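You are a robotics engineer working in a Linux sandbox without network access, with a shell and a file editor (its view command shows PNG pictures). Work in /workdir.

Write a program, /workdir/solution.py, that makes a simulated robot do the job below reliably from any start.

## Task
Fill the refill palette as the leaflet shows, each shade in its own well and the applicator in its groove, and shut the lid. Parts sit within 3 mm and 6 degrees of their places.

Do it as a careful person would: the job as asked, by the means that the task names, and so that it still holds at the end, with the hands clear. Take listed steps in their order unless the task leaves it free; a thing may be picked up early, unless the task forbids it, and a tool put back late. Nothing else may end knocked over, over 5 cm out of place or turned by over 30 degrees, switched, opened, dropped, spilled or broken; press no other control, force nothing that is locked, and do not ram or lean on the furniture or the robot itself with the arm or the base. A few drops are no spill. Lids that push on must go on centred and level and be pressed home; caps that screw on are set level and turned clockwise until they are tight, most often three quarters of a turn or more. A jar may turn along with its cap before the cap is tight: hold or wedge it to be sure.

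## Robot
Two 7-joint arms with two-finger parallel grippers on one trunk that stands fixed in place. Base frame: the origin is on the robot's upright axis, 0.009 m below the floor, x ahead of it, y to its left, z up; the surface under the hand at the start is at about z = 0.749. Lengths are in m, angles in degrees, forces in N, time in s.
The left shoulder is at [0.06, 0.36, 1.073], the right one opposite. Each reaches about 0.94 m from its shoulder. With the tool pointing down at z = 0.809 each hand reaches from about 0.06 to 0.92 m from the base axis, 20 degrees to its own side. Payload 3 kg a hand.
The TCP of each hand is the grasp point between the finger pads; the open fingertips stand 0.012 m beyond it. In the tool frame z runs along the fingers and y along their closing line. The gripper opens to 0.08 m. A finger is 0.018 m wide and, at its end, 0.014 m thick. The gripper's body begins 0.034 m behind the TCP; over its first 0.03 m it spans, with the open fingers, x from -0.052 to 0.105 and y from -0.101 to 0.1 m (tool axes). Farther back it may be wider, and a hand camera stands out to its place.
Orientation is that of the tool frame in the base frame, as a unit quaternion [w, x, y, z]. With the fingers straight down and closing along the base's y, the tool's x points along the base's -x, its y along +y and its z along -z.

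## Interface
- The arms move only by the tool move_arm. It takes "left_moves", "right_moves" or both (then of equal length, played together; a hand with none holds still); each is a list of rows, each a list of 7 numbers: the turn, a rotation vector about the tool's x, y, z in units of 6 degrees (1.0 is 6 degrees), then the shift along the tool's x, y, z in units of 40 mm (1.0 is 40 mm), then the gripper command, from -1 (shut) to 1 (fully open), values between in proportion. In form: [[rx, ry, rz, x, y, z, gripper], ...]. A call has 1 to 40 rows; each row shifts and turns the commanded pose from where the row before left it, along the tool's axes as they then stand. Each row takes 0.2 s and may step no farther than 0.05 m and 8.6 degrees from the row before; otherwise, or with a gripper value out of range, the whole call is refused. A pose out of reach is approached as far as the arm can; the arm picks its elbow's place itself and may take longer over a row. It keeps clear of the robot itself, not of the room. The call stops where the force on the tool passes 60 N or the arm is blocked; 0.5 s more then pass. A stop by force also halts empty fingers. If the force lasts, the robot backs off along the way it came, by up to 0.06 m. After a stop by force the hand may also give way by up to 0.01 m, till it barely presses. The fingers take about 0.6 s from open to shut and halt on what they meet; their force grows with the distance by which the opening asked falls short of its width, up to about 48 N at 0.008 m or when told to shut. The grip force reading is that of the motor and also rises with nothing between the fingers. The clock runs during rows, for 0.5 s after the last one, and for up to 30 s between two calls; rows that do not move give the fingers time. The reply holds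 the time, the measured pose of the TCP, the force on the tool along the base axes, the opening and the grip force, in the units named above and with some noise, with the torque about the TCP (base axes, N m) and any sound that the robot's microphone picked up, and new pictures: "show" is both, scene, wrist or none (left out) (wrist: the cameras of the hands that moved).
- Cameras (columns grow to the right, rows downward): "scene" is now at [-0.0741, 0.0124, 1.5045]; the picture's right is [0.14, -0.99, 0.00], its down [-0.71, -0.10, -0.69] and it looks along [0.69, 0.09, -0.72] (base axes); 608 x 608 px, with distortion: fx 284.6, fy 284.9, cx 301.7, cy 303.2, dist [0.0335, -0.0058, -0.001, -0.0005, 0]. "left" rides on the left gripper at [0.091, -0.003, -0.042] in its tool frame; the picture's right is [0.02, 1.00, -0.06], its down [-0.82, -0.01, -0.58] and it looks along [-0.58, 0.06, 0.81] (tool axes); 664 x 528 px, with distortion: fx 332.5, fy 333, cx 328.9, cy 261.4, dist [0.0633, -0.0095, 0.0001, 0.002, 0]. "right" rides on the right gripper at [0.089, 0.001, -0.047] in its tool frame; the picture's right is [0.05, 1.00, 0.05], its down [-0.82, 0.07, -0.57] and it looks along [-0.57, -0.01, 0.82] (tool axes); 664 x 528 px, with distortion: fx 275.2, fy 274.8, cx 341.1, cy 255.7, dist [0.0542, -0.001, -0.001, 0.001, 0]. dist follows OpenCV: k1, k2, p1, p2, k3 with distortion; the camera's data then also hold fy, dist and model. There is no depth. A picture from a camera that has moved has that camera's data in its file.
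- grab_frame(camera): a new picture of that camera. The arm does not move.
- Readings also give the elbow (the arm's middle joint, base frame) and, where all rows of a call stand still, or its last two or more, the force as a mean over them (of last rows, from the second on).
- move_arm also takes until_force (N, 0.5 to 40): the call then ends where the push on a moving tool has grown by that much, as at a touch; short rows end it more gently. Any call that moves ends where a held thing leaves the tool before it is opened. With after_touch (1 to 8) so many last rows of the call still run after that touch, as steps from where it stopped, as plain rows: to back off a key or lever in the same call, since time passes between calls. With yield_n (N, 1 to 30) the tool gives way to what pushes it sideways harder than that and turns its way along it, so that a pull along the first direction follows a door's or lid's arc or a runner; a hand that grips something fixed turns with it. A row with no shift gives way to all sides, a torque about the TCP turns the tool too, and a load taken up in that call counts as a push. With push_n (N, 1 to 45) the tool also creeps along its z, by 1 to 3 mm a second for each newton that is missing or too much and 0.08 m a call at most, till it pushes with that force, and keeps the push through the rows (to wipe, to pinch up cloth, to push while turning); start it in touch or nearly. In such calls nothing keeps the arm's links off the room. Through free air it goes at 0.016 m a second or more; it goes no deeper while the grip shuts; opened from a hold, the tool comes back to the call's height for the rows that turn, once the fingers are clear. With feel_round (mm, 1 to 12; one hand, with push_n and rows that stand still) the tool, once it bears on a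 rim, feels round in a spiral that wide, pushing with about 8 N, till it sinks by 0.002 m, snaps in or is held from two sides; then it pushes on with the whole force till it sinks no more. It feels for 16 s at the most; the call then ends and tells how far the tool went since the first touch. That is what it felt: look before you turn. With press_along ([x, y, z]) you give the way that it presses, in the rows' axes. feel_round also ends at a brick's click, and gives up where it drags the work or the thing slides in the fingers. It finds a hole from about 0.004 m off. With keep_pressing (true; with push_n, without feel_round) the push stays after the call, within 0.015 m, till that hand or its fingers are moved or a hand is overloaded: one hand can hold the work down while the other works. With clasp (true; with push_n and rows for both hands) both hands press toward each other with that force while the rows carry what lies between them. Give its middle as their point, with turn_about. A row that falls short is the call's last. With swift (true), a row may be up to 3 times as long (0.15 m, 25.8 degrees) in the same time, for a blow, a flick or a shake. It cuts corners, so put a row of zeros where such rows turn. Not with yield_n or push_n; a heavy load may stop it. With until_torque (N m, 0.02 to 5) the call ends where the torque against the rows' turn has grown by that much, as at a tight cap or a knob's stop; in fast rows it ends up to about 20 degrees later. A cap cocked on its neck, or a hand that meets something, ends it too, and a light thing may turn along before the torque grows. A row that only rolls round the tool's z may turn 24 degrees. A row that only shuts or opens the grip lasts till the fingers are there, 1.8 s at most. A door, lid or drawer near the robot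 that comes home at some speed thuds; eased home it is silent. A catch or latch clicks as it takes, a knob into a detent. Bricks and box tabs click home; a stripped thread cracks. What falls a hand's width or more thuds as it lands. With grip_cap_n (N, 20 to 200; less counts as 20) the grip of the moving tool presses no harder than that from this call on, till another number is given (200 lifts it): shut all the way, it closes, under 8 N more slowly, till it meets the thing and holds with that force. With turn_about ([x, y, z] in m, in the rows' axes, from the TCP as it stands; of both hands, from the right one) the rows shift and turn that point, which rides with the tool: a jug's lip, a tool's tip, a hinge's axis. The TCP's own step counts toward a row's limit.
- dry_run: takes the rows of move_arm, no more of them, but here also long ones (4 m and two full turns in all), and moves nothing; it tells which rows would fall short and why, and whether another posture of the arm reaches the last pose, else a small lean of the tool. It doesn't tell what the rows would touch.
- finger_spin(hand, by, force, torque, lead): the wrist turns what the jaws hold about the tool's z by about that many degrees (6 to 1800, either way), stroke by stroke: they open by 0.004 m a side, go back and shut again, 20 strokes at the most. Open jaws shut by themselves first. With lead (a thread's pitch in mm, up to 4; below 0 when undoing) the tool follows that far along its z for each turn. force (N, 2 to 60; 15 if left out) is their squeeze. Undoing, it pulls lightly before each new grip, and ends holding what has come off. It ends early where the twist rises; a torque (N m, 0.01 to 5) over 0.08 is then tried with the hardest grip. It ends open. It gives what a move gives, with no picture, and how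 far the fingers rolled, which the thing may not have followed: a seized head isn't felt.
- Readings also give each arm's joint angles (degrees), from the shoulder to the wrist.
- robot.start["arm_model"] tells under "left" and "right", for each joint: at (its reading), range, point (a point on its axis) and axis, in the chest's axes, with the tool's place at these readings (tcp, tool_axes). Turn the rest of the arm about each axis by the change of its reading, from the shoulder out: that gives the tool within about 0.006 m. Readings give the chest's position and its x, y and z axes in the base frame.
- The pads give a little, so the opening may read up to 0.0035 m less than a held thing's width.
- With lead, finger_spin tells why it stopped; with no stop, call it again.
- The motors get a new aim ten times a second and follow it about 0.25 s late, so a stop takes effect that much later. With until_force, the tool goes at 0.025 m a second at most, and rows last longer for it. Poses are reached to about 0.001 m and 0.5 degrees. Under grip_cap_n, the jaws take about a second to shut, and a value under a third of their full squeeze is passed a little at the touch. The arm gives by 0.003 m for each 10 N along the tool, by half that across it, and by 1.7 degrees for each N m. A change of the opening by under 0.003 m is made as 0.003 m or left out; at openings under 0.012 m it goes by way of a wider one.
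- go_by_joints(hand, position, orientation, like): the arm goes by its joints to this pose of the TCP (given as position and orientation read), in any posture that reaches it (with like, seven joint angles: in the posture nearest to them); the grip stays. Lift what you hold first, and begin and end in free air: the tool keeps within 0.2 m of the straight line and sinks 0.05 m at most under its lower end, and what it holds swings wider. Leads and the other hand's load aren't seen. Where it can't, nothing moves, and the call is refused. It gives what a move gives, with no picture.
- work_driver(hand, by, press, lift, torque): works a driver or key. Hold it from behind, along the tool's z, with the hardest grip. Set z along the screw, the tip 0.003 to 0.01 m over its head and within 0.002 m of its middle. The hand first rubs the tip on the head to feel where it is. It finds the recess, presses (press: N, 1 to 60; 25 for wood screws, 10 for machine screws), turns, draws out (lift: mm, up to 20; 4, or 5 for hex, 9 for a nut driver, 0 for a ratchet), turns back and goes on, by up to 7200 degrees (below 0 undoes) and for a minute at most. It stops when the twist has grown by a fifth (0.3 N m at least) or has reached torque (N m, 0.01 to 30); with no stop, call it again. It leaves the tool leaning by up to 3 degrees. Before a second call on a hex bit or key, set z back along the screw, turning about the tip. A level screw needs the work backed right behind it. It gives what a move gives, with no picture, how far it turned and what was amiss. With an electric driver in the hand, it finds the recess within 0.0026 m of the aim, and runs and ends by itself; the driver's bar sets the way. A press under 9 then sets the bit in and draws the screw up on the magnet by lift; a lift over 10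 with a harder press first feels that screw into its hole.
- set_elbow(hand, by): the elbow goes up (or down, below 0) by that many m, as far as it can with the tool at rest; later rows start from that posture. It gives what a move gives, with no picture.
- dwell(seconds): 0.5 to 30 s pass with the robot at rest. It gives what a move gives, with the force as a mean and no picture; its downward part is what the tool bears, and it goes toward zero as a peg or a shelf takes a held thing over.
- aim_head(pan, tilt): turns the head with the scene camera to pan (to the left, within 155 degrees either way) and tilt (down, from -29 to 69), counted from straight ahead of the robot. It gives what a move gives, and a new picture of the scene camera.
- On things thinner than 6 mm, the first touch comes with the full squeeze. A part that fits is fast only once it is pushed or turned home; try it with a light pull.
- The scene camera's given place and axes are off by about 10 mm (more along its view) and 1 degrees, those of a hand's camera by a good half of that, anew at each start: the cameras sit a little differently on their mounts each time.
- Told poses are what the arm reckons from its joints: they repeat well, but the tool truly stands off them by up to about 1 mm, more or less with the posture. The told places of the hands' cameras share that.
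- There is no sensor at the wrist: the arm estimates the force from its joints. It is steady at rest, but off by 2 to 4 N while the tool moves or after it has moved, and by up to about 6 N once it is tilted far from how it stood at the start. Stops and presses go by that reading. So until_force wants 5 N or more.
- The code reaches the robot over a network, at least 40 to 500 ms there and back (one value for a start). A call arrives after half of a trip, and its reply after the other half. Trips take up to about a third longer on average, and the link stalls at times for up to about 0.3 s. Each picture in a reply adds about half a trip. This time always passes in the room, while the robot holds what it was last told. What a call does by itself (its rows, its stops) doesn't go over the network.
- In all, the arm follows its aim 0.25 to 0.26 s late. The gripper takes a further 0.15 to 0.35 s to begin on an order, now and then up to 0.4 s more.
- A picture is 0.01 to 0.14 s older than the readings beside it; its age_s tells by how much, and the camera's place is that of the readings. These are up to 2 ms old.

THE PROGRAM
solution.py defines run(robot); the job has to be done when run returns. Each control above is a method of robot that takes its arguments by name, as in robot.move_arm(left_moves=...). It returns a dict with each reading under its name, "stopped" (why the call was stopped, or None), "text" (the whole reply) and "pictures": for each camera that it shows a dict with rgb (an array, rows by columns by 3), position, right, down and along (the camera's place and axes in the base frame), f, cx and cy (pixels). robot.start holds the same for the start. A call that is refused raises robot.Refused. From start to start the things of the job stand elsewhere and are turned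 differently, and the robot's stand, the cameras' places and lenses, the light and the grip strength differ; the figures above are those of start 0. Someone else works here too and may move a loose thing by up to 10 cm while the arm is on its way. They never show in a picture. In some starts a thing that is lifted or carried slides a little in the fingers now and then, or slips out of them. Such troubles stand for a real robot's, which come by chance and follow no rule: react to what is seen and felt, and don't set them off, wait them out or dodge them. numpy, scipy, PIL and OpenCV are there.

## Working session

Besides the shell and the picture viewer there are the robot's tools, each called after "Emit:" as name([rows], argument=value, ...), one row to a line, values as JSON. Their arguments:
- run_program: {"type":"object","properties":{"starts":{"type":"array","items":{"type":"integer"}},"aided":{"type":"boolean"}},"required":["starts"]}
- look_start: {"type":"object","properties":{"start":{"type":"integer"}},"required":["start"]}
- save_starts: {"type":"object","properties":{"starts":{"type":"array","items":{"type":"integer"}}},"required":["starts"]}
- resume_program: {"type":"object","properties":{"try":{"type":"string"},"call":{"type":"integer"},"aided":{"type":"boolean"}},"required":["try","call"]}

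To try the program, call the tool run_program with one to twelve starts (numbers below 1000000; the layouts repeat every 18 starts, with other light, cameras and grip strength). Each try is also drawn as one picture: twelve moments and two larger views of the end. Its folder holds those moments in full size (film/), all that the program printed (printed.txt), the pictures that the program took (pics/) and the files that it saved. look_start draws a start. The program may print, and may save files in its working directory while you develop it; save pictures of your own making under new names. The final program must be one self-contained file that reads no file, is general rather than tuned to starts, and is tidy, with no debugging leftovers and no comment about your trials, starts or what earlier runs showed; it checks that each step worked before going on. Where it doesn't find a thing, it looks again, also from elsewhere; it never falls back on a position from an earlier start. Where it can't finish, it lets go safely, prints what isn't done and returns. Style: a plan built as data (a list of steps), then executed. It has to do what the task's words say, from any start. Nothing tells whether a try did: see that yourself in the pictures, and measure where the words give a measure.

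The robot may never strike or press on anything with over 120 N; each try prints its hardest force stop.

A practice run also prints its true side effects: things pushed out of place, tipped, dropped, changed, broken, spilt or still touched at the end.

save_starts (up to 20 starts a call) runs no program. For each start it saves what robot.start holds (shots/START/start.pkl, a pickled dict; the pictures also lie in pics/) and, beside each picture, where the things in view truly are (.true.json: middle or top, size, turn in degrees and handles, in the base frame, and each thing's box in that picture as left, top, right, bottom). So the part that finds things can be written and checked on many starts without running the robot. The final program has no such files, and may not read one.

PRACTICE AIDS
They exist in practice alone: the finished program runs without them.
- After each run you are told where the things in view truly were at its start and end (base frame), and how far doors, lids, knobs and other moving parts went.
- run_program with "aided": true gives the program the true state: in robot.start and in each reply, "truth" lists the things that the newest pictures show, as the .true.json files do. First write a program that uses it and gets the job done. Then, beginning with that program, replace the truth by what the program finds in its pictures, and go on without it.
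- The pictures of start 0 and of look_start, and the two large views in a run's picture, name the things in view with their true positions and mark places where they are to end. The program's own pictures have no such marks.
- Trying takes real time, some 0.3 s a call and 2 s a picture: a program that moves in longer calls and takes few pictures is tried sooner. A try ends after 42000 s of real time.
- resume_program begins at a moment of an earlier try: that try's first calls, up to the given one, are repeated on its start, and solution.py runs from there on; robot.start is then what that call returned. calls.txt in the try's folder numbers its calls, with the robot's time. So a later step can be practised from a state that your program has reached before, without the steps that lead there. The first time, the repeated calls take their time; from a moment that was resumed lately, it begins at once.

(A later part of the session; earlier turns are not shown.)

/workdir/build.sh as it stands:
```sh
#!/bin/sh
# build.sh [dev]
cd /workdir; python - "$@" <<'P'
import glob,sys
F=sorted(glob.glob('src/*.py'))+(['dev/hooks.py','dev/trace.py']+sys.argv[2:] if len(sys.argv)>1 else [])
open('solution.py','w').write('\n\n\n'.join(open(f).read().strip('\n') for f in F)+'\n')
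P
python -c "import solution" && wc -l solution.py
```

```bash
cd /workdir && cat src/g_job.py
```

```text
# ---------------------------------------------------------------- the steps

LID_WIDE, LID_HALF_OPEN, LID_AJAR = 137, 50, 10
LID_STOPS = LID_WIDE, 105, 90, 70, LID_HALF_OPEN, 30
SEAT_HOVER = 18 * MM


class Job:
    """The robot, what it knows so far, and the steps that it can take."""

    def __init__(self, robot):
        self.robot = robot
        self.arms = [Arm(robot, "left"), Arm(robot, "right")]
        self.scene = None
        self.overview = []
        self.checked = self.latched = False
        self.attempt = 0

    # -- the arms take turns

    def nearest_arm(self, point):
        return min(self.arms, key=lambda arm: np.linalg.norm(point[:3] - arm.shoulder))

    def withdraw(self, arm):
        if self.scene:
            travel(self.scene, arm, arm.ready)
        else:
            arm.move([raised(arm.pose, max(arm.ready[2] - arm.pose[2], 0)), arm.ready])

    def park(self, but=None):
        for arm in self.arms:
            if arm is not but and not arm.parked:
                self.withdraw(arm)
                arm.move_by_joints(arm.rest)

    def work_with(self, arm):
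        """Park the other arm, and bring this one out with its elbow up."""
        self.park(but=arm)
        if arm.parked:
            arm.move_by_joints(arm.ready)
        elif arm.twisted and not arm.load:
            self.withdraw(arm)
            arm.move_by_joints(arm.ready)

    # -- looking

    def look_at(self, arm, points, wishes, gap=14 * MM):
        """Views of points, one for each wish: the hand's yaw and the camera's place from them in its axes."""
        self.work_with(arm)
        if not arm.load:
            arm.aperture = FULL_OPENING
        views = []
        for yaw, *place in wishes:
            yaw += wrapped(50 * self.attempt, 150)
            eye = carried(frame(*points.mean(0), yaw=yaw), [place])[0]
            travel(self.scene, arm, viewpoint(self.scene, arm, points, eye, yaw, views, gap))
            views.append(arm.look())
        return views

    def look_at_palette(self, arm, wishes=((-25, -0.11, 0, 0.19), (30, -0.11, 0, 0.19)), gap=14 * MM):
        bearing = arm.bearing(self.scene.palette)
        points = carried(frames(self.scene.palette), rim_points(BASE_HALF, 40 * MM)[0])
        return self.look_at(arm, points, [(bearing + turn * arm.side, *place) for turn, *place in wishes], gap)

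    def see_palette(self, arm):
        """Look at the palette and note where it and its lid stand; gives the views."""
        views = self.look_at_palette(arm)
        if not track_palette(self.scene, views):
            raise Setback("the palette is not to be seen")
        self.scene.lid = lid_angle(self.scene, views)
        if self.scene.lid is None:
            raise Setback("the lid is not to be seen")
        return views

    def look_at_part(self, arm, part, yaw):
        """Three close views, far enough apart to tell a part's height."""
        points = carried(frames(part.pose), rim_points(self.scene.half(part), 20 * MM)[0])
        height = 0.11 + 0.6 * part.shape.half[0]
        places = (-0.1, 0, height - 0.02), (-0.035, 0.06, height), (-0.035, -0.06, height)
        return self.look_at(arm, points, [(yaw, *place) for place in places])

    def locate(self, part, views):
        """Note a part's exact pose and how it lies, from close views; a standing pan keeps facing as it did."""
        expected = part.pose
        part.lose(expected)
        share, pose, lie = measure_part(self.scene, views, part)
        if share < 0.6:
            raise Setback(f"{part} is no longer where it was")
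        if part.standing and lie is part.lie and abs(wrapped(pose[5] - expected[5])) > 140:
            pose[5] += 180
        part.pose, part.lie = pose, lie
        part.tumbled |= part.standing

    # -- getting to know the table

    def find_things(self):
        """From high up, find the palette and the leaflet roughly."""
        views = []
        for arm in self.arms:
            self.work_with(arm)
            shift = carried(frame(yaw=100 * self.attempt), [[0.07 * bool(self.attempt), 0, 0]])[0]
            arm.move([np.append([0.55, 0.14 * arm.side, 1.10] + shift, [0, 0, 0])])
            views.append(arm.look())
        self.park()
        views.append(View(self.robot.aim_head(pan=0, tilt=42)["pictures"]["scene"]))
        scene = next(filter(None, map(find_palette, views)), None)
        if not scene:
            raise Setback("the palette is not to be seen")
        for kind, shape in ("eyeshadow", ROUND), ("oblong refill", OBLONG):
            scene.parts += [Part(f"{kind} {number}", shape, seat) for number, seat in enumerate(shape.seats, 1)]
        scene.parts.append(Part("applicator", STICK, STICK.seats[0]))
        scene.leaflet = leaflet_frame(scene, search_leaflet(scene, views))
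        self.scene, self.overview = scene, views

    def calibrate_hand(self, arm):
        """Look at the palette from all round, to learn its exact place and how the camera sits."""
        scene, sightings = self.scene, []
        high = [(0, -0.13, 0, 0.25), (-65, -0.11, 0.04, 0.25), (60, -0.11, 0, 0.25)]
        low = [(0, -0.12, 0, 0.13), (-130, -0.09, 0, 0.18)]
        for wishes, gap in (high, 30 * MM), (low, 25 * MM):
            views = self.look_at_palette(arm, wishes, gap)
            sightings += filter(None, [sight_palette(scene, view)[0] for view in views])
            if len(sightings) < 3 or calibrate(scene, arm, sightings) < 0.7:
                raise Setback("the pictures of the palette don't agree")
            scene.lid = lid_angle(scene, [edges.view for edges in sightings])
        if scene.lid is None:
            raise Setback("the lid is not to be seen")
        if not scene.height_felt:
            self.stand_over(arm, [-9 * MM, -21 * MM, 45 * MM], 20 * MM)
            self.palette_stays(arm)
            height = self.feel_down(arm, 70 * MM)
            arm.back_off(45 * MM)
            self.palette_stays(arm)
            scene.palette[2], scene.height_felt = height, True
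            calibrate(scene, arm, sightings)
        arm.white = known_median([palette_white(scene, edges.view) for edges in sightings])

    def palette_stays(self, arm):
        _, pose = sight_palette(self.scene, arm.look())
        if pose is None or np.linalg.norm(pose[:2] - self.scene.palette[:2]) > 15 * MM:
            raise Setback("the palette is no longer where it was")

    def stand_over(self, arm, spot, opening):
        """Bring the fingertips to a spot in the palette's frame, side by side along its front."""
        scene = self.scene
        tips = frames(scene.palette) @ frame(*np.multiply(spot, scene.scale))
        poses = arm.poses_for(np.array([tips @ frame(lean_x=lean, yaw=yaw) @ frame(z=FINGERTIP)
                                        for lean, yaw in product((0, -12, 12), (90, -90))]))
        lid = scene.lid if scene.lid > 45 else 0
        pose = first_free(replace(scene, lid=lid), arm, poses, tilt_of(poses) / 3, opening, 4 * MM)
        if pose is None:
            raise Setback(f"the {arm.name} hand can't get to the palette")
        self.work_with(arm)
        arm.aperture = opening
        travel(scene, arm, pose)
        arm.grip(opening)

    @staticmethod
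    def feel_down(arm, depth):
        """Go down up to a touch; gives the height of the fingertips there."""
        if not arm.move([raised(arm.pose, -depth)], FEELING, feel=LIGHT_TOUCH):
            raise Setback("the fingers met nothing")
        return carried(frames(arm.pose), arm.fingers(arm.opening))[:, 2].min() - 0.5 * MM

    def read_leaflet(self):
        """Note each seat's colour from the leaflet's drawing of the filled palette."""
        scene = self.scene
        yaw = poses_of(scene.leaflet)[5] + 90
        sheet = carried(scene.leaflet, rim_points(LEAFLET_HALF * 0.8, 0.1)[0])
        drawing = carried(scene.leaflet, DRAWING_CENTRE + rim_points(BASE_HALF * DRAWING_SCALE, 0.04)[0])
        arm = self.nearest_arm(drawing.mean(0))
        views = self.look_at(arm, sheet, [(yaw, -0.3, 0, 0.26)], 30 * MM)
        values = trace_leaflet(scene, views[0], search_leaflet(scene, views + self.overview))
        if values is None:
            raise Setback("the leaflet is not to be seen")
        scene.leaflet, scene.leaflet_scale = leaflet_frame(scene, values), values[4]
        views = self.look_at(arm, drawing, [(yaw + turn, -0.11, 0, 0.2) for turn in (-10, 25, 60)], 20 * MM)
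        traced = [(view, trace_leaflet(scene, view, values)) for view in views]
        readings = [drawn_colours(scene, view, fit) for view, fit in traced if fit is not None]
        if len(readings) < 2:
            raise Setback("the drawing is not to be seen")
        colours = real_colour(known_median(np.concatenate(readings, 1), 1))
        gaps = colour_gap(colours[:-1, None], colours[:-1]) + np.eye(len(colours) - 1)
        if not gaps.min() > 0.15:
            raise Setback("the shades in the drawing can't be told apart")
        for part, colour in zip(scene.parts, colours):
            part.colour = colour

    def find_parts(self):
        """Look for the parts whose place isn't known: near where they were, else all over and behind the lid."""
        scene = self.scene
        if self.attempt in (2, 4):
            self.swing_lid(LID_HALF_OPEN if scene.lid > 90 else LID_WIDE)
        places = [part.last_place for part in scene.parts if part.pose is None]
        if self.attempt == 0 and all(place is not None for place in places):
            spots, reach, height = [place[:2] for place in places], 0.11, 0.22
            area = np.min(spots, 0) - 0.16, np.max(spots, 0) + 0.16
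        else:
            sides = (0.25, -0.25) if self.attempt == 0 else (0.42, 0.21, 0, -0.21, -0.42)
            spots = [(x, scene.palette[1] + side) for side in sides for x in (0.58, 0.78)]
            reach, height, area = 0.12, 0.27, WORK_AREA
        views = []
        for spot in spots:
            points = rim_points((reach, reach), reach)[0] + [*spot, scene.palette[2]]
            arm = self.nearest_arm(points.mean(0))
            views += self.look_at(arm, points, [(arm.bearing(spot) + turn, -0.14, 0, height) for turn in (-20, 20)])
        identify(scene, search_parts(scene, views, area))
        missing = [part.name for part in scene.parts if part.pose is None]
        if missing:
            raise Setback("not found: " + ", ".join(missing))

    # -- moving parts

    def take(self, part, planner):
        """Pick a part up in the way that the planner finds; gives that way."""
        scene = self.scene
        transfer = planner(scene, self.arms, part)
        arm = transfer.arm if transfer else self.nearest_arm(part.pose)
        self.locate(part, self.look_at_part(arm, part, transfer.pick[5] if transfer else arm.bearing(part.pose)))
        transfer = planner(scene, [arm], part) or planner(scene, self.arms, part)
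        if not transfer:
            raise Setback("there is no room to take it")
        arm, pick = transfer.arm, transfer.pick
        self.work_with(arm)
        arm.grip(transfer.opening)
        travel(scene, arm, raised(pick, HOVER))
        arm.settle(raised(pick, HOVER))
        lying = part.pose
        if shift_seen(scene, [arm.look()], part, frames(lying)) > 3.5 * MM:
            part.lose(lying)
            raise Setback("it is no longer where it was")
        part.lose(lying)
        part.failed_grips.append(pick[5])
        if arm.move([raised(pick, -1.5 * MM)], 2 * FEELING, feel=LIGHT_TOUCH):
            if arm.pose[2] - FINGERTIP > lying[2] + scene.half(part)[2] - 3 * MM:
                raise Setback("the fingers met something on their way down")
            short = max(arm.pose[2] + MM - pick[2], 0)
            transfer.held = np.linalg.inv(frames(raised(pick, short))) @ frames(pick) @ transfer.held
            pick, transfer.place = raised([pick, transfer.place], short)
            arm.back_off(3 * MM)
        arm.settle(pick)
        arm.grip(0)
        if not arm.holds(transfer.width):
            raise Setback("the fingers did not close on it")
        part.failed_grips.pop()
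        arm.load, arm.load_frame, arm.picked_at = part, transfer.held, pick
        arm.move([raised(pick, 14 * MM)], SLOW)
        if tilt_of(lying) < 1 and not scene.over_base(lying[:3], 20 * MM):
            scene.free_spots.append(raised(lying[:3], -scene.half(part)[2]))
        return transfer

    def set_down(self, arm, pose):
        """Lower the load to a pose or up to a touch, let go and rise."""
        part = arm.load
        arm.move([pose], FEELING, feel=LIGHT_TOUCH)
        arm.grip(arm.opening + MM + RELEASE_PLAY)
        arm.load = None
        part.lose(arm.pose)
        arm.move([raised(arm.pose, HOVER)], SLOW)

    def seat(self, part):
        """Put a part into its seat and see that it lies there."""
        scene = self.scene
        transfer = self.take(part, transfer_to_seat)
        arm, place = transfer.arm, transfer.place
        in_palette = np.linalg.inv(frames(scene.palette)) @ frames(place)
        for _ in range(3):
            travel(scene, arm, raised(place, SEAT_HOVER))
            if not track_palette(scene, [arm.look()]):
                self.see_palette(arm)
            place = arm.poses_for(frames(scene.palette) @ in_palette)
            if np.linalg.norm(raised(place, SEAT_HOVER)[:3] - arm.pose[:3]) < 8 * MM:
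                break
        else:
            raise Setback("the palette does not stay in its place")
        arm.settle(raised(place, WELL_DEPTH + 3 * MM))
        self.set_down(arm, place)
        self.confirm_seated(arm, part, place[5])

    def confirm_seated(self, arm, part, yaw):
        scene = self.scene
        part.seated, part.pose = False, poses_of(scene.seat_frame(part))
        views = self.look_at_part(arm, part, yaw)
        track_palette(scene, views)
        part.seated = lies_in_seat(scene, views, part)
        if not part.seated:
            part.tumbled = True
            self.locate(part, views)
            raise Setback(f"{part} does not lie flat in its seat")

    def set_aside(self, part):
        """Lay a part down where it is easy to get at; unless it lies face up, turn it on by a quarter."""
        transfer = self.take(part, transfer_aside)
        travel(self.scene, transfer.arm, raised(transfer.place, SEAT_HOVER))
        self.set_down(transfer.arm, transfer.place)
        note_laid_aside(part, transfer)

    def check_filling(self):
        """See that every seat holds its own part."""
        arm = self.nearest_arm(self.scene.palette)
        views = self.see_palette(arm)
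        for part in self.scene.parts:
            if shift_seen(self.scene, views, part, self.scene.seat_frame(part)) > 2 * MM:
                self.confirm_seated(arm, part, arm.bearing(self.scene.palette))
        self.checked = True

    # -- the lid

    def swing_lid(self, goal):
        """Turn the lid to an angle by its tab, gripping anew where the wrist runs out."""
        scene = self.scene
        width = 2 * TAB_HALF_WIDTH * scene.scale
        self.see_palette(self.nearest_arm(scene.palette))
        while abs(scene.lid - goal) > 4 and max(scene.lid, goal) > LID_AJAR:
            swing = best_swing(scene, self.arms, goal)
            if not swing:
                raise Setback("there is no room to take the lid's tab")
            arm = swing.arm
            self.work_with(arm)
            arm.grip(width + TAB_PLAY)
            travel(scene, arm, swing.entry)
            arm.settle(swing.entry)
            arm.settle(swing.arc[0])
            arm.grip(0)
            if not arm.holds(width):
                raise Setback("the fingers did not close on the tab")
            arm.move(swing.arc, SLOW)
            scene.lid = swing.angle
            arm.grip(width + TAB_PLAY)
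            arm.move([swing.leave], SLOW)
            self.see_palette(arm)
            if abs(scene.lid - swing.angle) > 10:
                raise Setback("the lid did not follow the hand")

    def press_lid(self):
        """Press on the lid's front edge, ever harder, till it has clicked, and feel that it stays down."""
        scene = self.scene
        arm = self.nearest_arm(scene.palette)
        self.stand_over(arm, [0, HINGE - LID_LENGTH + 3 * MM, 56 * MM], 0)
        arm.heard_click = False
        self.feel_down(arm, 50 * MM)
        for force in 12, 20, 28, 34, 40, 45, 45:
            arm.send([arm.row()] * 8, push_n=force)
            if arm.heard_click:
                break
        arm.back_off(30 * MM)
        height = self.feel_down(arm, 40 * MM) - scene.palette[2]
        arm.back_off(40 * MM)
        if height > LID_HEIGHT * scene.scale + (3 if arm.heard_click else 2) * MM:
            raise Setback("the lid springs back")
        scene.lid, self.latched = 0, True

    def let_go(self):
        """After a setback: put back what is held, open the fingers and draw them back."""
        scene = self.scene
        for arm in self.arms:
            if arm.parked or not scene:
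                continue
            arm.send([arm.row()] * 4)
            gripping = arm.aperture == 0 and arm.opening > 4 * MM
            if arm.load and gripping:
                travel(scene, arm, raised(arm.picked_at, SEAT_HOVER))
                self.set_down(arm, arm.picked_at)
                continue
            if arm.load:
                arm.load.lose(arm.pose)
                arm.load.tumbled = True
                arm.load = None
            if gripping:
                arm.grip(min(arm.opening + 8 * MM, FULL_OPENING))
            at_lid = gap_to(scene.lid_solids(scene.lid), arm.hull(arm.pose, arm.opening)) < 10 * MM
            if at_lid or arm.pose[2] < scene.table + 50 * MM:
                arm.back_off(HOVER)


# ---------------------------------------------------------------- the plan

MOST_ATTEMPTS = 8


@dataclass(frozen=True)
class Step:
    """One of the job's steps with its arguments."""
    action: object
    arguments: tuple = ()

    def __str__(self):
        return " ".join([self.action.__name__.replace("_", " "), *map(str, self.arguments)])


def next_move(scene, arms, parts, moved):
    """The next thing to do with one of the parts, as (lid angle, action, part, transfer); None without any."""
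    angles = [scene.lid] + [angle for angle in LID_STOPS if abs(angle - scene.lid) > 6]
    for action, planner in (Job.seat, transfer_to_seat), (Job.set_aside, transfer_aside):
        for angle, part in product(angles, parts):
            if action is Job.seat or moved.count(part) < (1 if part.lie is FACE_UP else 3):
                transfer = planner(replace(scene, lid=angle), arms, part)
                if transfer:
                    return angle, action, part, transfer
    return None


def plan_filling(scene, arms):
    """Steps that seat the parts in the leaflet's order, worked out on a copy of the scene."""
    draft = replace(scene, parts=[replace(part) for part in scene.parts], free_spots=list(scene.free_spots))
    steps, moved = [], []
    for shape in ROUND, OBLONG, STICK:
        while waiting := [part for part in draft.parts if part.shape is shape and not part.seated]:
            waiting.sort(key=lambda part: (not draft.over_base(part.pose[:3]), -part.pose[1]))
            move = next_move(draft, arms, waiting, moved)
            if not move:
                return steps + [Step(Job.seat, (scene.parts[draft.parts.index(waiting[0])],))]
            angle, action, part, transfer = move
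            if angle != draft.lid:
                steps.append(Step(Job.swing_lid, (angle,)))
            steps.append(Step(action, (scene.parts[draft.parts.index(part)],)))
            moved.append(part)
            draft.lid, part.seated = angle, action is Job.seat
            note_laid_aside(part, transfer)
    return steps + [Step(Job.check_filling), Step(Job.swing_lid, (LID_AJAR,)), Step(Job.press_lid)]


def make_plan(job):
    """The steps that are left, as far as they can be planned from what is known."""
    scene = job.scene
    if not scene or scene.parts[0].colour is None:
        steps = [] if scene else [Step(Job.find_things)]
        steps += [Step(Job.calibrate_hand, (arm,)) for arm in job.arms if arm.white is None]
        return steps + [Step(Job.read_leaflet), Step(Job.find_parts)]
    if any(part.pose is None for part in scene.parts):
        return [Step(Job.find_parts)]
    if not job.checked:
        return plan_filling(scene, job.arms)
    return [] if job.latched else [Step(Job.swing_lid, (LID_AJAR,)), Step(Job.press_lid)]


def attempt(job, step):
    """Take a step; tells whether it worked."""
    try:
        step.action(job, *step.arguments)
    except (Setback, job.robot.Refused) as setback:
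        print(f"{step}: {setback}")
        return False
    return True


def run(robot):
    job = Job(robot)
    failures = Counter()
    while max(failures.values(), default=0) < MOST_ATTEMPTS and (plan := make_plan(job)):
        for step in plan:
            job.attempt = failures[step]
            if not attempt(job, step):
                failures[step] += 1
                any(attempt(job, Step(Job.let_go)) for _ in range(3))
                break
            if step.action is Job.find_parts:
                del failures[step]
    attempt(job, Step(Job.park))
    if job.latched:
        print("The palette is filled and its lid is shut.")
    else:
        unseated = [part.name for part in job.scene.parts if not part.seated] if job.scene else ["all parts"]
        print("Not done: the lid is not shut" + (f"; not seated: {', '.join(unseated)}." if unseated else "."))
```

```bash
cd /workdir && cat dev/hooks.py dev/lib.py dev/ed.py; cat runs/024_start108/printed.txt; ls runs/024_start108; ls runs/024_start108/pics | grep -c png
```

```text
# ---- dev hooks
import pickle as _pk, time as _time
np.set_printoptions(suppress=True,precision=4,linewidth=200)
class Rec:
    """wraps the robot, logs all replies"""
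    def __init__(s,robot):
        s._r=robot; s.start=robot.start; s.Refused=robot.Refused; s.truth={}; s.tag=''; s.n=-1; s.last=[]
        s._f=open('log.pkl','wb'); s._note('start',{},robot.start)
    def _note(s,name,k,r):
        s.n+=1
        if 'truth' in r:
            new={}; s.last=r['truth']
            for x in r['truth']: new.setdefault('rect' if x['name'].endswith(' refill') and x['name']!='eyeshadow refill' else x['name'],[]).append(x)
            for key,v in new.items():
                if len(v)>=len(s.truth.get(key,[])): s.truth[key]=v
            s.T=sum(s.truth.values(),[])
        _pk.dump((name,k,dict(r),s.tag),s._f); s._f.flush()
    def __getattr__(s,name):
        f=getattr(s._r,name)
        def g(**k):
            r=f(**k); s._note(name,k,r); return r
        return g
def thing(T,n): return [x for x in T if x['name']==n]
def true_scene(T):
    P=thing(T,'refill palette')[0]; lid=thing(T,'refill palette lid')
    yaw=P['yaw']
    if lid:
        d=np.subtract(lid[0]['handles'][0],P['centre'])
        if lid[0]['now']>130: yaw=yaw+np.clip(wrapped(np.degrees(np.arctan2(d[1],d[0]))-90-yaw),-.5,.5)
    sc=Scene(np.array([*P['centre'][:2],P['foot_top_z'][1],0,0,yaw]),(P['size'][0]+P['size'][1])/0.336,lid[0]['now'] if lid else 140)
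    for L in thing(T,'palette leaflet'):
        sc.leaflet=frame(*L['centre'],yaw=L['yaw'])@frame(y=-.021,lean_x=60); sc.leaflet_scale=L['size'][0]/0.42
    n={ROUND:0,OBLONG:0,STICK:0}
    for x in T:
        sh=ROUND if x['name']=='eyeshadow refill' else OBLONG if x['name'].endswith(' refill') else STICK if x['name']=='applicator' else None
        if sh:
            sc.parts.append(Part(x['name'][:5]+str(n[sh]),sh,sh.seats[n[sh]],np.array([*x['centre'],0,0,0 if sh is ROUND else x['yaw']+90*(sh is STICK)]))); n[sh]+=1
            sc.parts[-1].tilt=x['tilt']
    return sc
import sys,glob,pickle,os
exec(''.join(open(f).read()+'\n' for f in sorted(glob.glob('/workdir/src/*.py'))+['/workdir/dev/hooks.py']),globals())
def load(d):
    out=[]
    with open(d+'/log.pkl','rb') as f:
        while True:
            try: out.append(pickle.load(f))
            except Exception: break
    return out
class Fake:
    Refused=RuntimeError
    def __init__(s,start): s.start=start
def merged(log):
    truth={}
    for _,_,r,_ in log:
        new={}
        for x in r.get('truth',[]): new.setdefault('rect' if x['name'].endswith(' refill') and x['name']!='eyeshadow refill' else x['name'],[]).append(x)
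        for key,v in new.items():
            if len(v)>len(truth.get(key,[])): truth[key]=v
    return sum(truth.values(),[])
if os.path.exists('/workdir/dev/a.png'): os.remove('/workdir/dev/a.png')
def views_of(d):
    """arms, list of (tag, View, truth) ; views are made with the mounts in data/cal.pkl if cal"""
    L=load(d); A={n:Arm(Fake(L[0][2]),n) for n in('left','right')}; return L,A
def make_views(L,A,pred=lambda t:True):
    out=[]
    for name,k,r,tag in L:
        if 'left_position' in r:
            for a in A.values(): a.read(r)
        if name=='grab_frame' and pred(tag):
            v=View(r['pictures'][k['camera']],A.get(k['camera'])); v.rgb=r['pictures'][k['camera']]['rgb']; v.tag=tag; v.truth=r.get('truth'); v.hand=A[k['camera']].pose if k['camera'] in A else None; out.append(v)
    return out
def draw(v,pts,col=(0,255,255),im=None):
    im=v.rgb[...,::-1].copy() if im is None else im
    for q in v.project(pts).reshape(-1,2):
        if np.isfinite(q).all(): cv2.circle(im,tuple(int(round(x)) for x in q),0,col,-1)
    return im
def sheet(ims,cols,name='/workdir/dev/a.png'):
    ims=list(ims)
    while len(ims)%cols: ims.append(ims[0]*0)
    cv2.imwrite(name,np.vstack([np.hstack(ims[i:i+cols]) for i in range(0,len(ims),cols)]))
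def pmap(f,xs):
    import multiprocessing as mp
    cv2.setNumThreads(1)
    with mp.get_context('fork').Pool(2) as p: return p.map(f,xs,1)
def setup(i,pred=lambda t:True):
    L,A=views_of(f'data/c{i}'); ts=true_scene(merged(L)); p,s,m=pickle.load(open('/workdir/data/cal.pkl','rb'))[i]
    for n in A: A[n].mount=m[n]
    ts.palette,ts.scale=p,s
    return ts,A,make_views(L,A,pred)
import warnings; warnings.simplefilter('ignore')
def setup2(i):
    ts,A,V=setup(i); R=pickle.load(open('/workdir/data/col.pkl','rb'))[i]
    for p,d in zip(ts.parts,R[0]): p.colour=real_colour(d)
    for a in A.values(): a.white=np.median([palette_white(ts,v) for v in V if v.tag=='calib' and v.arm is a],0)
    return ts,A,V
def rundir(p): return sorted(glob.glob('/workdir/runs/'+p+'*'))[-1]
def states(d):
    out=[]
    with open(d+'/state.pkl','rb') as f:
        while True:
            try: out.append(pickle.load(f))
            except Exception: break
    return out
def restore(L,S,n):
    """job as it was at the begin of the step that holds call n; arms as at call n"""
    st=[s for s in S if s['n']<n][-1]; job=Job(Fake(L[0][2])); vars(job).update(st['job'])
    import copy; st=copy.deepcopy(st)
    if st['scene']:
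        job.scene=Scene(**{k:v for k,v in st['scene'].items() if k in Scene.__dataclass_fields__})
        job.scene.parts=[Part(shape=sh,**{k:v for k,v in p.items() if k in Part.__dataclass_fields__}) for p,sh in zip(st['parts'],[ROUND]*8+[OBLONG]*3+[STICK])]
        for p in job.scene.parts: p.lie=[l for l in(FACE_UP,FACE_DOWN,ON_SIDE,ON_END) if np.allclose(l,p.lie)][0]
    for a,d in zip(job.arms,st['arms']): vars(a).update(d)
    read_at(L,job,n); job.step=st['step']
    return job
def read_at(L,job,n):
    r=[x[2] for x in L[:n+1] if 'left_position' in x[2]][-1]
    for a in job.arms: a.read(r)
def view_at(L,job,n):
    read_at(L,job,n); cam,p=list(L[n][2]['pictures'].items())[0]
    a={'left':job.arms[0],'right':job.arms[1]}.get(cam); v=View(p,a); v.rgb=p['rgb']; v.truth=L[n][2].get('truth'); v.hand=a and a.pose; v.n=n; return v
def looks(L,a,b): return [n for n in range(a,min(b+1,len(L))) if L[n][0]=='grab_frame']
def crop(v,centre,pts=(),r=.03,size=220):
    c=v.project(np.array([centre]))[0]; k=size/(2*r*v.focal[0]/np.linalg.norm(centre-v.camera[:3,3]))
    if not np.isfinite(c).all(): return np.zeros((size,size,3),np.uint8)
    M=np.array([[k,0,size/2-k*c[0]],[0,k,size/2-k*c[1]]]); im=cv2.warpAffine(v.rgb[...,::-1],M,(size,size),flags=cv2.INTER_CUBIC)
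    im=np.clip(im*(230/max(np.percentile(im,99.5),60)),0,255).astype(np.uint8)
    for P,col in zip(pts,[(0,255,0),(0,0,255),(255,255,0)]):
        for q in (v.project(P) if P.shape[-1]==3 else P):
            if np.isfinite(q).all(): cv2.circle(im,tuple(np.rint(M@[*q,1]).astype(int)),0,col,-1)
    cv2.putText(im,str(getattr(v,'n','')),(2,10),0,.35,(0,255,255))
    return im
def sub(f,a,b):
    import glob
    f=glob.glob('/workdir/src/'+f+'*')[0] if len(f)==1 else f
    s=open(f).read(); assert s.count(a)==1,(f,s.count(a),a); open(f,'w').write(s.replace(a,b))
def between(f,a,b,new):
    import glob
    f=glob.glob('/workdir/src/'+f+'*')[0] if len(f)==1 else f
    s=open(f).read(); assert s.count(a)==1,(f,s.count(a),a); i=s.index(a); j=s.index(b,i+1) if b else len(s); open(f,'w').write(s[:i]+new+s[j:])
seat eyeshadow 7: eyeshadow 7 is no longer where it was
seat eyeshadow 1: eyeshadow 1 does not lie flat in its seat
seat eyeshadow 8: eyeshadow 8 is no longer where it was
find parts: not found: eyeshadow 8
find parts: not found: eyeshadow 8
find parts: not found: eyeshadow 8
find parts: not found: eyeshadow 8
find parts: not found: eyeshadow 8
find parts: not found: eyeshadow 8
find parts: not found: eyeshadow 8
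find parts: not found: eyeshadow 8
Not done: the lid is not shut; not seated: eyeshadow 1, eyeshadow 4, eyeshadow 8, oblong refill 1, oblong refill 2, oblong refill 3, applicator.
calls.txt
film
film.png
pics
printed.txt
solution.py
243
```

```bash
cd /workdir && cp solution.py data/solution_024.py && ./build.sh dev && cat dev/trace.py dev/pics.py dev/sum.py
```

```text
1941 solution.py
# ---- dev tracing
_TF=[]; _S={}
def say(*a,flag=False):
    if not _TF: _TF.append(open('trace.txt','w'))
    print('!' if flag else ' ',_S['R'].n,*[np.array2string(x,precision=1,suppress_small=True) if isinstance(x,np.ndarray) else '%.2f'%x if isinstance(x,(float,np.floating)) else x for x in a],file=_TF[0],flush=True)
def _wrap(name,f):
    o=globals()[name]
    def g(*a,**k):
        r=o(*a,**k)
        try: f(r,*a)
        except Exception as e: say('hook',name,repr(e),flag=True)
        return r
    globals()[name]=g
_K=np.array([1e3,1e3,1e3,1,1,1])
def _now(): return _S['R'].last
def _perr(pose,shape):
    T=[x for x in _now() if (x['name']=='eyeshadow refill' if shape is ROUND else x['name']=='applicator' if shape is STICK else x['name'].endswith(' refill') and x['name'][0]!='e')]
    if not T: return np.zeros(5)
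    x=min(T,key=lambda x:np.linalg.norm(x['centre']-pose[:3]))
    return np.r_[(pose[:3]-x['centre'])*1e3,0 if shape is ROUND else wrapped(pose[5]-x['yaw']-90*(shape is STICK),180),tilt_of(pose)-x['tilt']]
def _palerr(sc):
    T=thing(_now(),'refill palette')
    return np.r_[(sc.palette[:2]-T[0]['centre'][:2])*1e3,(sc.palette[2]-T[0]['foot_top_z'][1])*1e3,wrapped(sc.palette[5]-T[0]['yaw'])] if T else np.zeros(4)
def _liderr(a):
    T=thing(_now(),'refill palette lid'); return a-T[0]['now'] if T and a is not None else 0.
def _big(e,lim): return bool((np.abs(e)>lim).any())
_wrap('trace',lambda r,*a:_S.update(share=r[1],val=r[0]))
_wrap('face_colours',lambda r,*a:_S.update(col=r[0]))
_wrap('track_palette',lambda r,sc,v:say('track',r,_S['share'],_palerr(sc),flag=not r or _big(_palerr(sc),2.5)))
_wrap('calibrate',lambda r,sc,a,s:say('calib',r,len(s),_palerr(sc),sc.scale,flag=r<.8))
_wrap('lid_angle',lambda r,*a:say('lid',r,_liderr(r),flag=r is None or abs(_liderr(r))>2.1))
_wrap('trace_leaflet',lambda r,*a:say('leaflet',_S['share']))
def _lie(l): return 'up' if l is FACE_UP else 'down' if l is FACE_DOWN else 'side' if l is ON_SIDE else 'end'
_wrap('rim_shine',lambda r,*a:_S.setdefault('shine',[]).append(r))
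_wrap('measure_part',lambda r,sc,v,p:say('nomeasure',flag=True) if r[1] is None else say('measure',raised(r[1],-sc.table)*_K,r[0],_lie(r[2]),*_S.pop('shine',[]),_perr(r[1],p.shape),flag=r[0]<.7 or r[2] is not FACE_UP or _big(_perr(r[1],p.shape),[2.5,2.5,2,4,6])))
_wrap('shift_seen',lambda r,sc,v,p,m:say('shift',p,r*1e3,_S['share'],colour_gap(_S['col'],p.colour),flag=r>2.5e-3))
#_wrap('fit_held',lambda r,sc,v,sh,hand,*a:say('held',_S['val'][:2]*1e3,r[1],_perr(poses_of(hand@r[0]),sh),flag=r[1]<.45 or _big(_perr(poses_of(hand@r[0]),sh),[2,2,2.5,4,6])))
_wrap('lies_in_seat',lambda r,sc,v,p:say('inseat',r,_S['share'],_S['val']*_K,'true',-_perr(poses_of(sc.seat_frame(p)),p.shape),flag=not r or _big(_perr(poses_of(sc.seat_frame(p)),p.shape),[3,3,2,4,3])))
def dump_state(job,step):
    sc=job.scene
    return dict(n=job.robot.n,step=str(step),job={k:v for k,v in vars(job).items() if isinstance(v,(bool,int))},
      scene=sc and {k:v for k,v in vars(sc).items() if k!='parts'},parts=sc and [{k:v for k,v in vars(p).items() if k!='shape'} for p in sc.parts],
      arms=[{k:getattr(a,k) for k in('mount','white','aperture','camera','body')} for a in job.arms])
_attempt=attempt
def attempt(job,step):
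    job.robot.tag=str(step); say('STEP',step,'cpu',int(_time.process_time()))
    if 'f' not in _S: _S['f']=open('state.pkl','wb')
    _pk.dump(dump_state(job,step),_S['f']); _S['f'].flush()
    r=_attempt(job,step)
    if not r: say('FAILED',step,flag=True)
    return r
_take=Job.take
def _t(s,p,pl):
    t=_take(s,p,pl); say('took',t.arm,t.cost,t.pick[3:],(t.arm.opening-t.width)*1e3); return t
Job.take=_t
_move=Arm.move
def _m(s,w,speed=FAST,feel=None):
    r=_move(s,w,speed,feel)
    if r: say('touch',_S['R'].tag,(s.pose-w[-1])[:3]*1e3,flag=_S['R'].tag[:2]=='se' and s.pose[2]-w[-1][2]>.0045)
    return r
Arm.move=_m
_run=run
def run(robot):
    robot=_S['R']=Rec(robot); _run(robot); robot.grab_frame(camera='scene')
exec(open('/workdir/dev/lib.py').read())
d=sorted(glob.glob('runs/'+sys.argv[1]+'*'))[-1]; L=load(d); ims=[]
s=float(sys.argv[3])
for n in map(int,sys.argv[4:]):
    im=list(L[n][2]['pictures'].values())[0]['rgb'][...,::-1]; im=cv2.resize(im,(int(664*s),int(528*s)),interpolation=cv2.INTER_AREA); cv2.putText(im,str(n),(3,14),0,.5,(0,255,255)); ims.append(im)
sheet(ims,int(sys.argv[2]))
exec(open('/workdir/dev/lib.py').read())
for d in sum([sorted(glob.glob('runs/'+a+'*')) for a in sys.argv[1:]],[]):
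    L=load(d); T=L[-1][2].get('truth'); out=[]
    res=''
    if T and thing(T,'refill palette'):
        ts=true_scene(T); bad=[]
        for p in ts.parts:
            o=poses_of(np.linalg.inv(ts.seat_frame(p))@frames(p.pose))
            if np.linalg.norm(o[:3])>2.5e-3 or p.tilt>3: bad.append((p.name,(o[:3]*1e3).round().tolist(),p.tilt))
        res=f'{len(ts.parts)} parts, bad {bad if len(bad)<3 else len(bad)}'
    last={}; carriedset=set()
    for n,(name,k,r,tag) in enumerate(L):
        for x in r.get('truth',[]):
            if not(x['name'].endswith(' refill') or x['name'] in('applicator','refill palette lid')):
                v=np.r_[np.array(x['centre'][:2])*1e3,x.get('yaw',0)]; c=last.setdefault(x['name'],[]); j=[i for i,w in enumerate(c) if np.abs(v-w)[:2].max()<130]
                if not j: c.append(v); continue
                e=v-c[j[0]]; e[2]=wrapped(e[2]); c[j[0]]=v
                if np.abs(e).max()>3.5: out.append((n,f"moved {x['name']} {e.round()} in {tag}"))
        PT=[x for x in r.get('truth',[]) if x['name'].endswith(' refill') or x['name']=='applicator']
        if len(PT)==12 and 'left_position' in r:
            now=np.array([[*x['centre'],x['tilt']/3e3] for x in PT])*1e3
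            for i in range(12):
                if 'P' in last and i not in carriedset and np.abs(now[i]-last['P'][i]).max()>9: out.append((n,f"part {i+1} went {(now[i]-last['P'][i])[:3].round()} tilt {PT[i]['tilt']} in {tag}"))
            last['P']=now
            if not any(k.get(h+'_moves',[[0]*7])[-1][6]==-1 for h in('left','right')): carriedset=set()
        for h in 'left','right':
            if 'P' in last and k.get(h+'_moves',[[0]*7])[-1][6]==-1 and 'grip_cap_n' in k: carriedset.add(np.linalg.norm(last['P'][:,:3]-np.array(r[h+'_position'])*1e3,axis=1).argmin())
        if 'heard' in r.get('text','') and not tag.startswith('press'): out.append((n,r['text'][r['text'].find('heard'):][:30]))
        if 'left_contact_force' in r and 'push_n' not in k:
            f=max(np.linalg.norm(r[h+'_contact_force']) for h in('left','right'))
            if f>13: out.append((n,f'force {f:.0f} in {tag}'))
    out+=[(int(l.split()[1]),' '.join(l.split()[2:])) for l in open(d+'/trace.txt') if l[0]=='!']
    print('==',d[5:],len(L),'calls',res,'click' if any('click' in r.get('text','') and t.startswith('press') for _,_,r,t in L) else 'NO CLICK')
    for n,l in sorted(out,key=lambda o:o[0])[:int(os.environ.get('N',14))]: print('  ',n,l[:130])
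    if len(out)>int(os.environ.get('N',14)): print('   ...',len(out))
    del L
```

View /workdir/runs/024_start108/film.png

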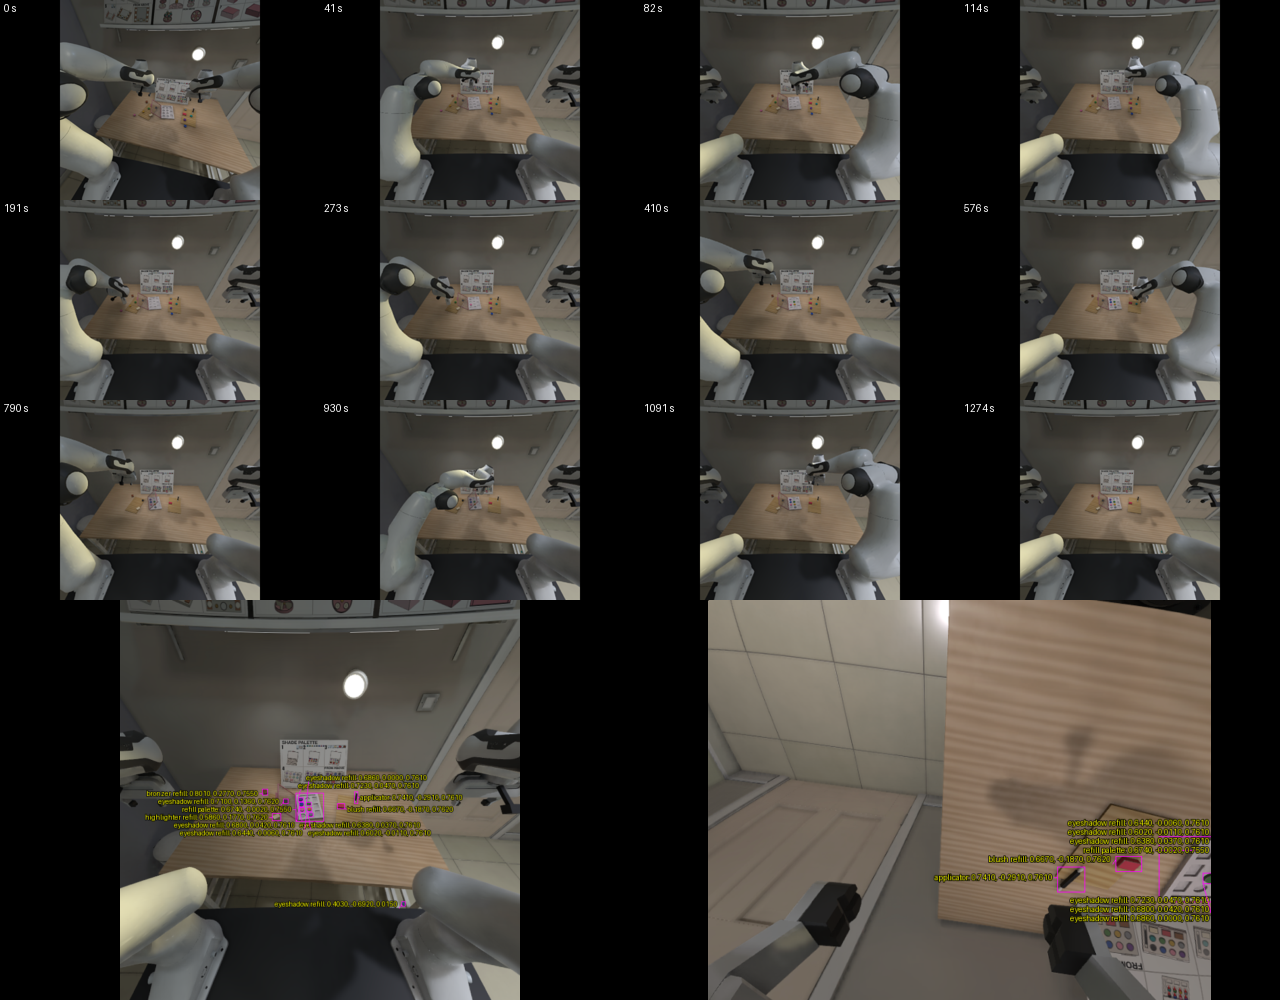

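Emit:
run_program(starts=[106,108,109,102], aided=true)

```text
start 106: the program ran to its end; ended at 767 s after 431 calls; force stops 0; side effects: none; picture: runs/025_start106/film.png
truly, at the start (base frame, m): refill palette middle [0.605, -0.218, 0.746], turned -111.0 degrees; eyeshadow refill middle [0.674, -0.051, 0.752], turned -109.0 degrees; eyeshadow refill middle [0.71, -0.425, 0.752], turned -36.0 degrees; eyeshadow refill middle [0.575, -0.451, 0.752], turned 140.0 degrees; eyeshadow refill middle [0.498, -0.439, 0.752], turned 26.0 degrees; eyeshadow refill middle [0.73, -0.034, 0.752], turned -162.0 degrees; eyeshadow refill middle [0.637, 0.065, 0.752], turned -148.0 degrees; eyeshadow refill middle [0.611, -0.381, 0.752], turned 57.0 degrees; eyeshadow refill middle [0.792, 0.043, 0.752], turned 160.0 degrees; bronzer refill middle [0.732, 0.081, 0.752], turned 173.0 degrees; blush refill middle [0.839, -0.016, 0.752], turned 45.0 degrees; highlighter refill middle [0.676, -0.403, 0.752], turned 68.0 degrees; applicator middle [0.754, -0.475, 0.749], turned -118.0 degrees; shade board middle [0.617, -0.418, 0.743], turned -94.0 degrees; shade board middle [0.73, 0.014, 0.743], turned -91.0 degrees; refill palette lid middle [0.724, -0.264, 0.789], turned to 140.0 degrees (shut 0.0, open 140.0)
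truly, at the end (base frame, m): refill palette middle [0.605, -0.222, 0.746], turned -110.0 degrees; eyeshadow refill middle [0.667, -0.17, 0.752], turned -143.0 degrees; eyeshadow refill middle [0.653, -0.207, 0.752], turned -134.0 degrees; eyeshadow refill middle [0.639, -0.246, 0.752], turned 151.0 degrees; eyeshadow refill middle [0.625, -0.284, 0.752], turned 17.0 degrees; eyeshadow refill middle [0.629, -0.156, 0.752], turned -168.0 degrees; eyeshadow refill middle [0.615, -0.194, 0.752], turned -140.0 degrees; eyeshadow refill middle [0.601, -0.232, 0.752], turned 67.0 degrees; eyeshadow refill middle [0.587, -0.271, 0.752], turned 139.0 degrees; bronzer refill middle [0.588, -0.149, 0.752], turned -110.0 degrees; blush refill middle [0.839, -0.016, 0.752], turned 45.0 degrees; highlighter refill middle [0.551, -0.251, 0.752], turned 70.0 degrees; applicator middle [0.754, -0.475, 0.749], turned -118.0 degrees; shade board middle [0.617, -0.418, 0.743], turned -94.0 degrees
truly, parts that move: refill palette lid turns from 0 (shut) to 140 (open) degrees: 140 at the start, 140 to 140 on the way, 140 at the end
seat oblong refill 2: there is no room to take it
seat oblong refill 2: there is no room to take it
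seat oblong refill 2: there is no room to take it
seat oblong refill 2: there is no room to take it
seat oblong refill 2: there is no room to take it
seat oblong refill 2: there is no room to take it
seat oblong refill 2: there is no room to take it
seat oblong refill 2: there is no room to take it
Not done: the lid is not shut; not seated: oblong refill 2, applicator.

start 108: the program ran to its end; ended at 1156 s after 616 calls; force stops 0; side effects: none; picture: runs/025_start108/film.png
truly, at the start (base frame, m): refill palette middle [0.674, 0.0, 0.755], turned 6.0 degrees; eyeshadow refill middle [0.588, -0.184, 0.762], turned 170.0 degrees; eyeshadow refill middle [0.561, 0.355, 0.755], turned 33.0 degrees; eyeshadow refill middle [0.516, -0.183, 0.755], turned -45.0 degrees; eyeshadow refill middle [0.71, 0.136, 0.762], turned 112.0 degrees; eyeshadow refill middle [0.739, -0.205, 0.762], turned 10.0 degrees; eyeshadow refill middle [0.621, 0.27, 0.762], turned -91.0 degrees; eyeshadow refill middle [0.68, 0.22, 0.762], turned 112.0 degrees; eyeshadow refill middle [0.651, -0.256, 0.762], turned 102.0 degrees; bronzer refill middle [0.801, 0.277, 0.755], turned 18.0 degrees; blush refill middle [0.666, -0.188, 0.762], turned -101.0 degrees; highlighter refill middle [0.586, 0.177, 0.762], turned -53.0 degrees; applicator middle [0.741, -0.291, 0.761], turned 72.0 degrees; shade board middle [0.646, -0.233, 0.752], turned -101.0 degrees; refill palette lid middle [0.659, 0.132, 0.8], turned to 140.0 degrees (shut 0.0, open 140.0); shade board middle [0.653, 0.214, 0.752], turned -109.0 degrees
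truly, at the end (base frame, m): refill palette middle [0.685, -0.005, 0.755], turned 7.0 degrees; eyeshadow refill middle [0.608, 0.029, 0.761], turned 176.0 degrees; eyeshadow refill middle [0.65, 0.033, 0.761], turned 23.0 degrees; eyeshadow refill middle [0.693, 0.038, 0.761], turned -33.0 degrees; eyeshadow refill middle [0.735, 0.043, 0.761], turned 104.0 degrees; eyeshadow refill middle [0.613, -0.013, 0.761], turned 16.0 degrees; eyeshadow refill middle [0.655, -0.008, 0.761], turned -87.0 degrees; eyeshadow refill middle [0.697, -0.003, 0.761], turned 71.0 degrees; eyeshadow refill middle [0.739, 0.001, 0.761], turned 108.0 degrees; bronzer refill middle [0.625, -0.055, 0.761], turned 7.0 degrees; blush refill middle [0.681, -0.048, 0.761], turned -173.0 degrees; highlighter refill middle [0.737, -0.042, 0.761], turned 7.0 degrees; applicator middle [0.769, 0.005, 0.76], turned 7.0 degrees
truly, parts that move: refill palette lid turns from 0 (shut) to 140 (open) degrees: 140 at the start, -0 to 140 on the way, -0 at the end
seat eyeshadow 4: there is no room to take it
seat oblong refill 3: oblong refill 3 does not lie flat in its seat
The palette is filled and its lid is shut.

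start 109: the program ran to its end; ended at 888 s after 491 calls; force stops 0; side effects: none; picture: runs/025_start109/film.png
truly, at the start (base frame, m): refill palette middle [0.629, 0.086, 0.747], turned -86.0 degrees; eyeshadow refill middle [0.711, 0.332, 0.754], turned -42.0 degrees; eyeshadow refill middle [0.656, -0.144, 0.754], turned 77.0 degrees; eyeshadow refill middle [0.726, -0.14, 0.754], turned 114.0 degrees; eyeshadow refill middle [0.587, 0.295, 0.754], turned -21.0 degrees; eyeshadow refill middle [0.641, 0.355, 0.754], turned -77.0 degrees; eyeshadow refill middle [0.541, -0.161, 0.754], turned -180.0 degrees; eyeshadow refill middle [0.6, 0.385, 0.754], turned 163.0 degrees; eyeshadow refill middle [0.585, -0.199, 0.747], turned 137.0 degrees; bronzer refill middle [0.789, 0.259, 0.754], turned -71.0 degrees; blush refill middle [0.623, 0.27, 0.754], turned -98.0 degrees; highlighter refill middle [0.671, -0.054, 0.754], turned 1.0 degrees; applicator middle [0.708, -0.193, 0.753], turned 26.0 degrees; shade board middle [0.626, -0.117, 0.744], turned -96.0 degrees; shade board middle [0.684, 0.308, 0.744], turned -111.0 degrees; refill palette lid middle [0.762, 0.094, 0.792], turned to 140.0 degrees (shut 0.0, open 140.0)
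truly, at the end (base frame, m): refill palette middle [0.625, 0.084, 0.747], turned -85.0 degrees; eyeshadow refill middle [0.661, 0.161, 0.753], turned -37.0 degrees; eyeshadow refill middle [0.665, 0.118, 0.753], turned 79.0 degrees; eyeshadow refill middle [0.669, 0.075, 0.753], turned 119.0 degrees; eyeshadow refill middle [0.672, 0.033, 0.753], turned -19.0 degrees; eyeshadow refill middle [0.619, 0.157, 0.753], turned -71.0 degrees; eyeshadow refill middle [0.623, 0.114, 0.753], turned -177.0 degrees; eyeshadow refill middle [0.627, 0.072, 0.753], turned 152.0 degrees; eyeshadow refill middle [0.63, 0.029, 0.753], turned 157.0 degrees; bronzer refill middle [0.577, 0.146, 0.753], turned -85.0 degrees; blush refill middle [0.582, 0.089, 0.753], turned -85.0 degrees; highlighter refill middle [0.587, 0.032, 0.753], turned 95.0 degrees; applicator middle [0.633, -0.001, 0.752], turned -85.0 degrees
truly, parts that move: refill palette lid turns from 0 (shut) to 140 (open) degrees: 140 at the start, -0 to 140 on the way, -0 at the end
The palette is filled and its lid is shut.

start 102: the program ran to its end; ended at 1173 s after 669 calls; force stops 0; side effects: none; picture: runs/025_start102/film.png
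truly, at the start (base frame, m): refill palette middle [0.652, -0.039, 0.739], turned -92.0 degrees; eyeshadow refill middle [0.706, -0.176, 0.744], turned 103.0 degrees; eyeshadow refill middle [0.551, 0.227, 0.739], turned 143.0 degrees; eyeshadow refill middle [0.669, 0.262, 0.744], turned -126.0 degrees; eyeshadow refill middle [0.878, -0.113, 0.739], turned -13.0 degrees; eyeshadow refill middle [0.869, -0.195, 0.744], turned -146.0 degrees; eyeshadow refill middle [0.817, 0.182, 0.744], turned -8.0 degrees; eyeshadow refill middle [0.643, 0.117, 0.739], turned -47.0 degrees; eyeshadow refill middle [0.83, -0.251, 0.744], turned -44.0 degrees; bronzer refill middle [0.803, 0.252, 0.744], turned -58.0 degrees; blush refill middle [0.769, -0.166, 0.744], turned -136.0 degrees; highlighter refill middle [0.71, 0.196, 0.744], turned -6.0 degrees; applicator middle [0.766, -0.249, 0.744], turned -159.0 degrees; shade board middle [0.711, 0.207, 0.735], turned -91.0 degrees
truly, at the end (base frame, m): refill palette middle [0.609, -0.017, 0.739], turned -111.0 degrees; eyeshadow refill middle [0.674, 0.036, 0.745], turned 67.0 degrees; eyeshadow refill middle [0.659, -0.004, 0.745], turned 121.0 degrees; eyeshadow refill middle [0.644, -0.044, 0.745], turned -148.0 degrees; eyeshadow refill middle [0.629, -0.083, 0.745], turned -33.0 degrees; eyeshadow refill middle [0.635, 0.051, 0.745], turned -167.0 degrees; eyeshadow refill middle [0.62, 0.011, 0.745], turned -28.0 degrees; eyeshadow refill middle [0.605, -0.029, 0.745], turned -69.0 degrees; eyeshadow refill middle [0.59, -0.068, 0.745], turned -67.0 degrees; bronzer refill middle [0.592, 0.059, 0.745], turned -111.0 degrees; blush refill middle [0.572, 0.006, 0.745], turned -111.0 degrees; highlighter refill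 middle [0.552, -0.047, 0.745], turned 69.0 degrees; applicator middle [0.579, -0.096, 0.744], turned -111.0 degrees
truly, parts that move: refill palette lid turns from 0 (shut) to 140 (open) degrees: 140 at the start, -0 to 140 on the way, -0 at the end
set aside eyeshadow 4: stopped in row 1 (right hand): the arm was blocked (forearm on something outside)
seat eyeshadow 4: stopped in row 3 (right hand): the arm was blocked (forearm on something outside)
seat eyeshadow 4: the right hand fell short of its goal
seat eyeshadow 4: the right hand fell short of its goal
seat eyeshadow 4: stopped in row 1 (right hand): the arm was blocked (forearm on something outside)
seat eyeshadow 4: stopped in row 1 (right hand): the arm was blocked (forearm on something outside)
seat eyeshadow 4: stopped in row 5 (right hand): the arm was blocked (forearm on something outside)
seat eyeshadow 4: stopped in row 5 (right hand): the arm was blocked (forearm on something outside)
The palette is filled and its lid is shut.
```

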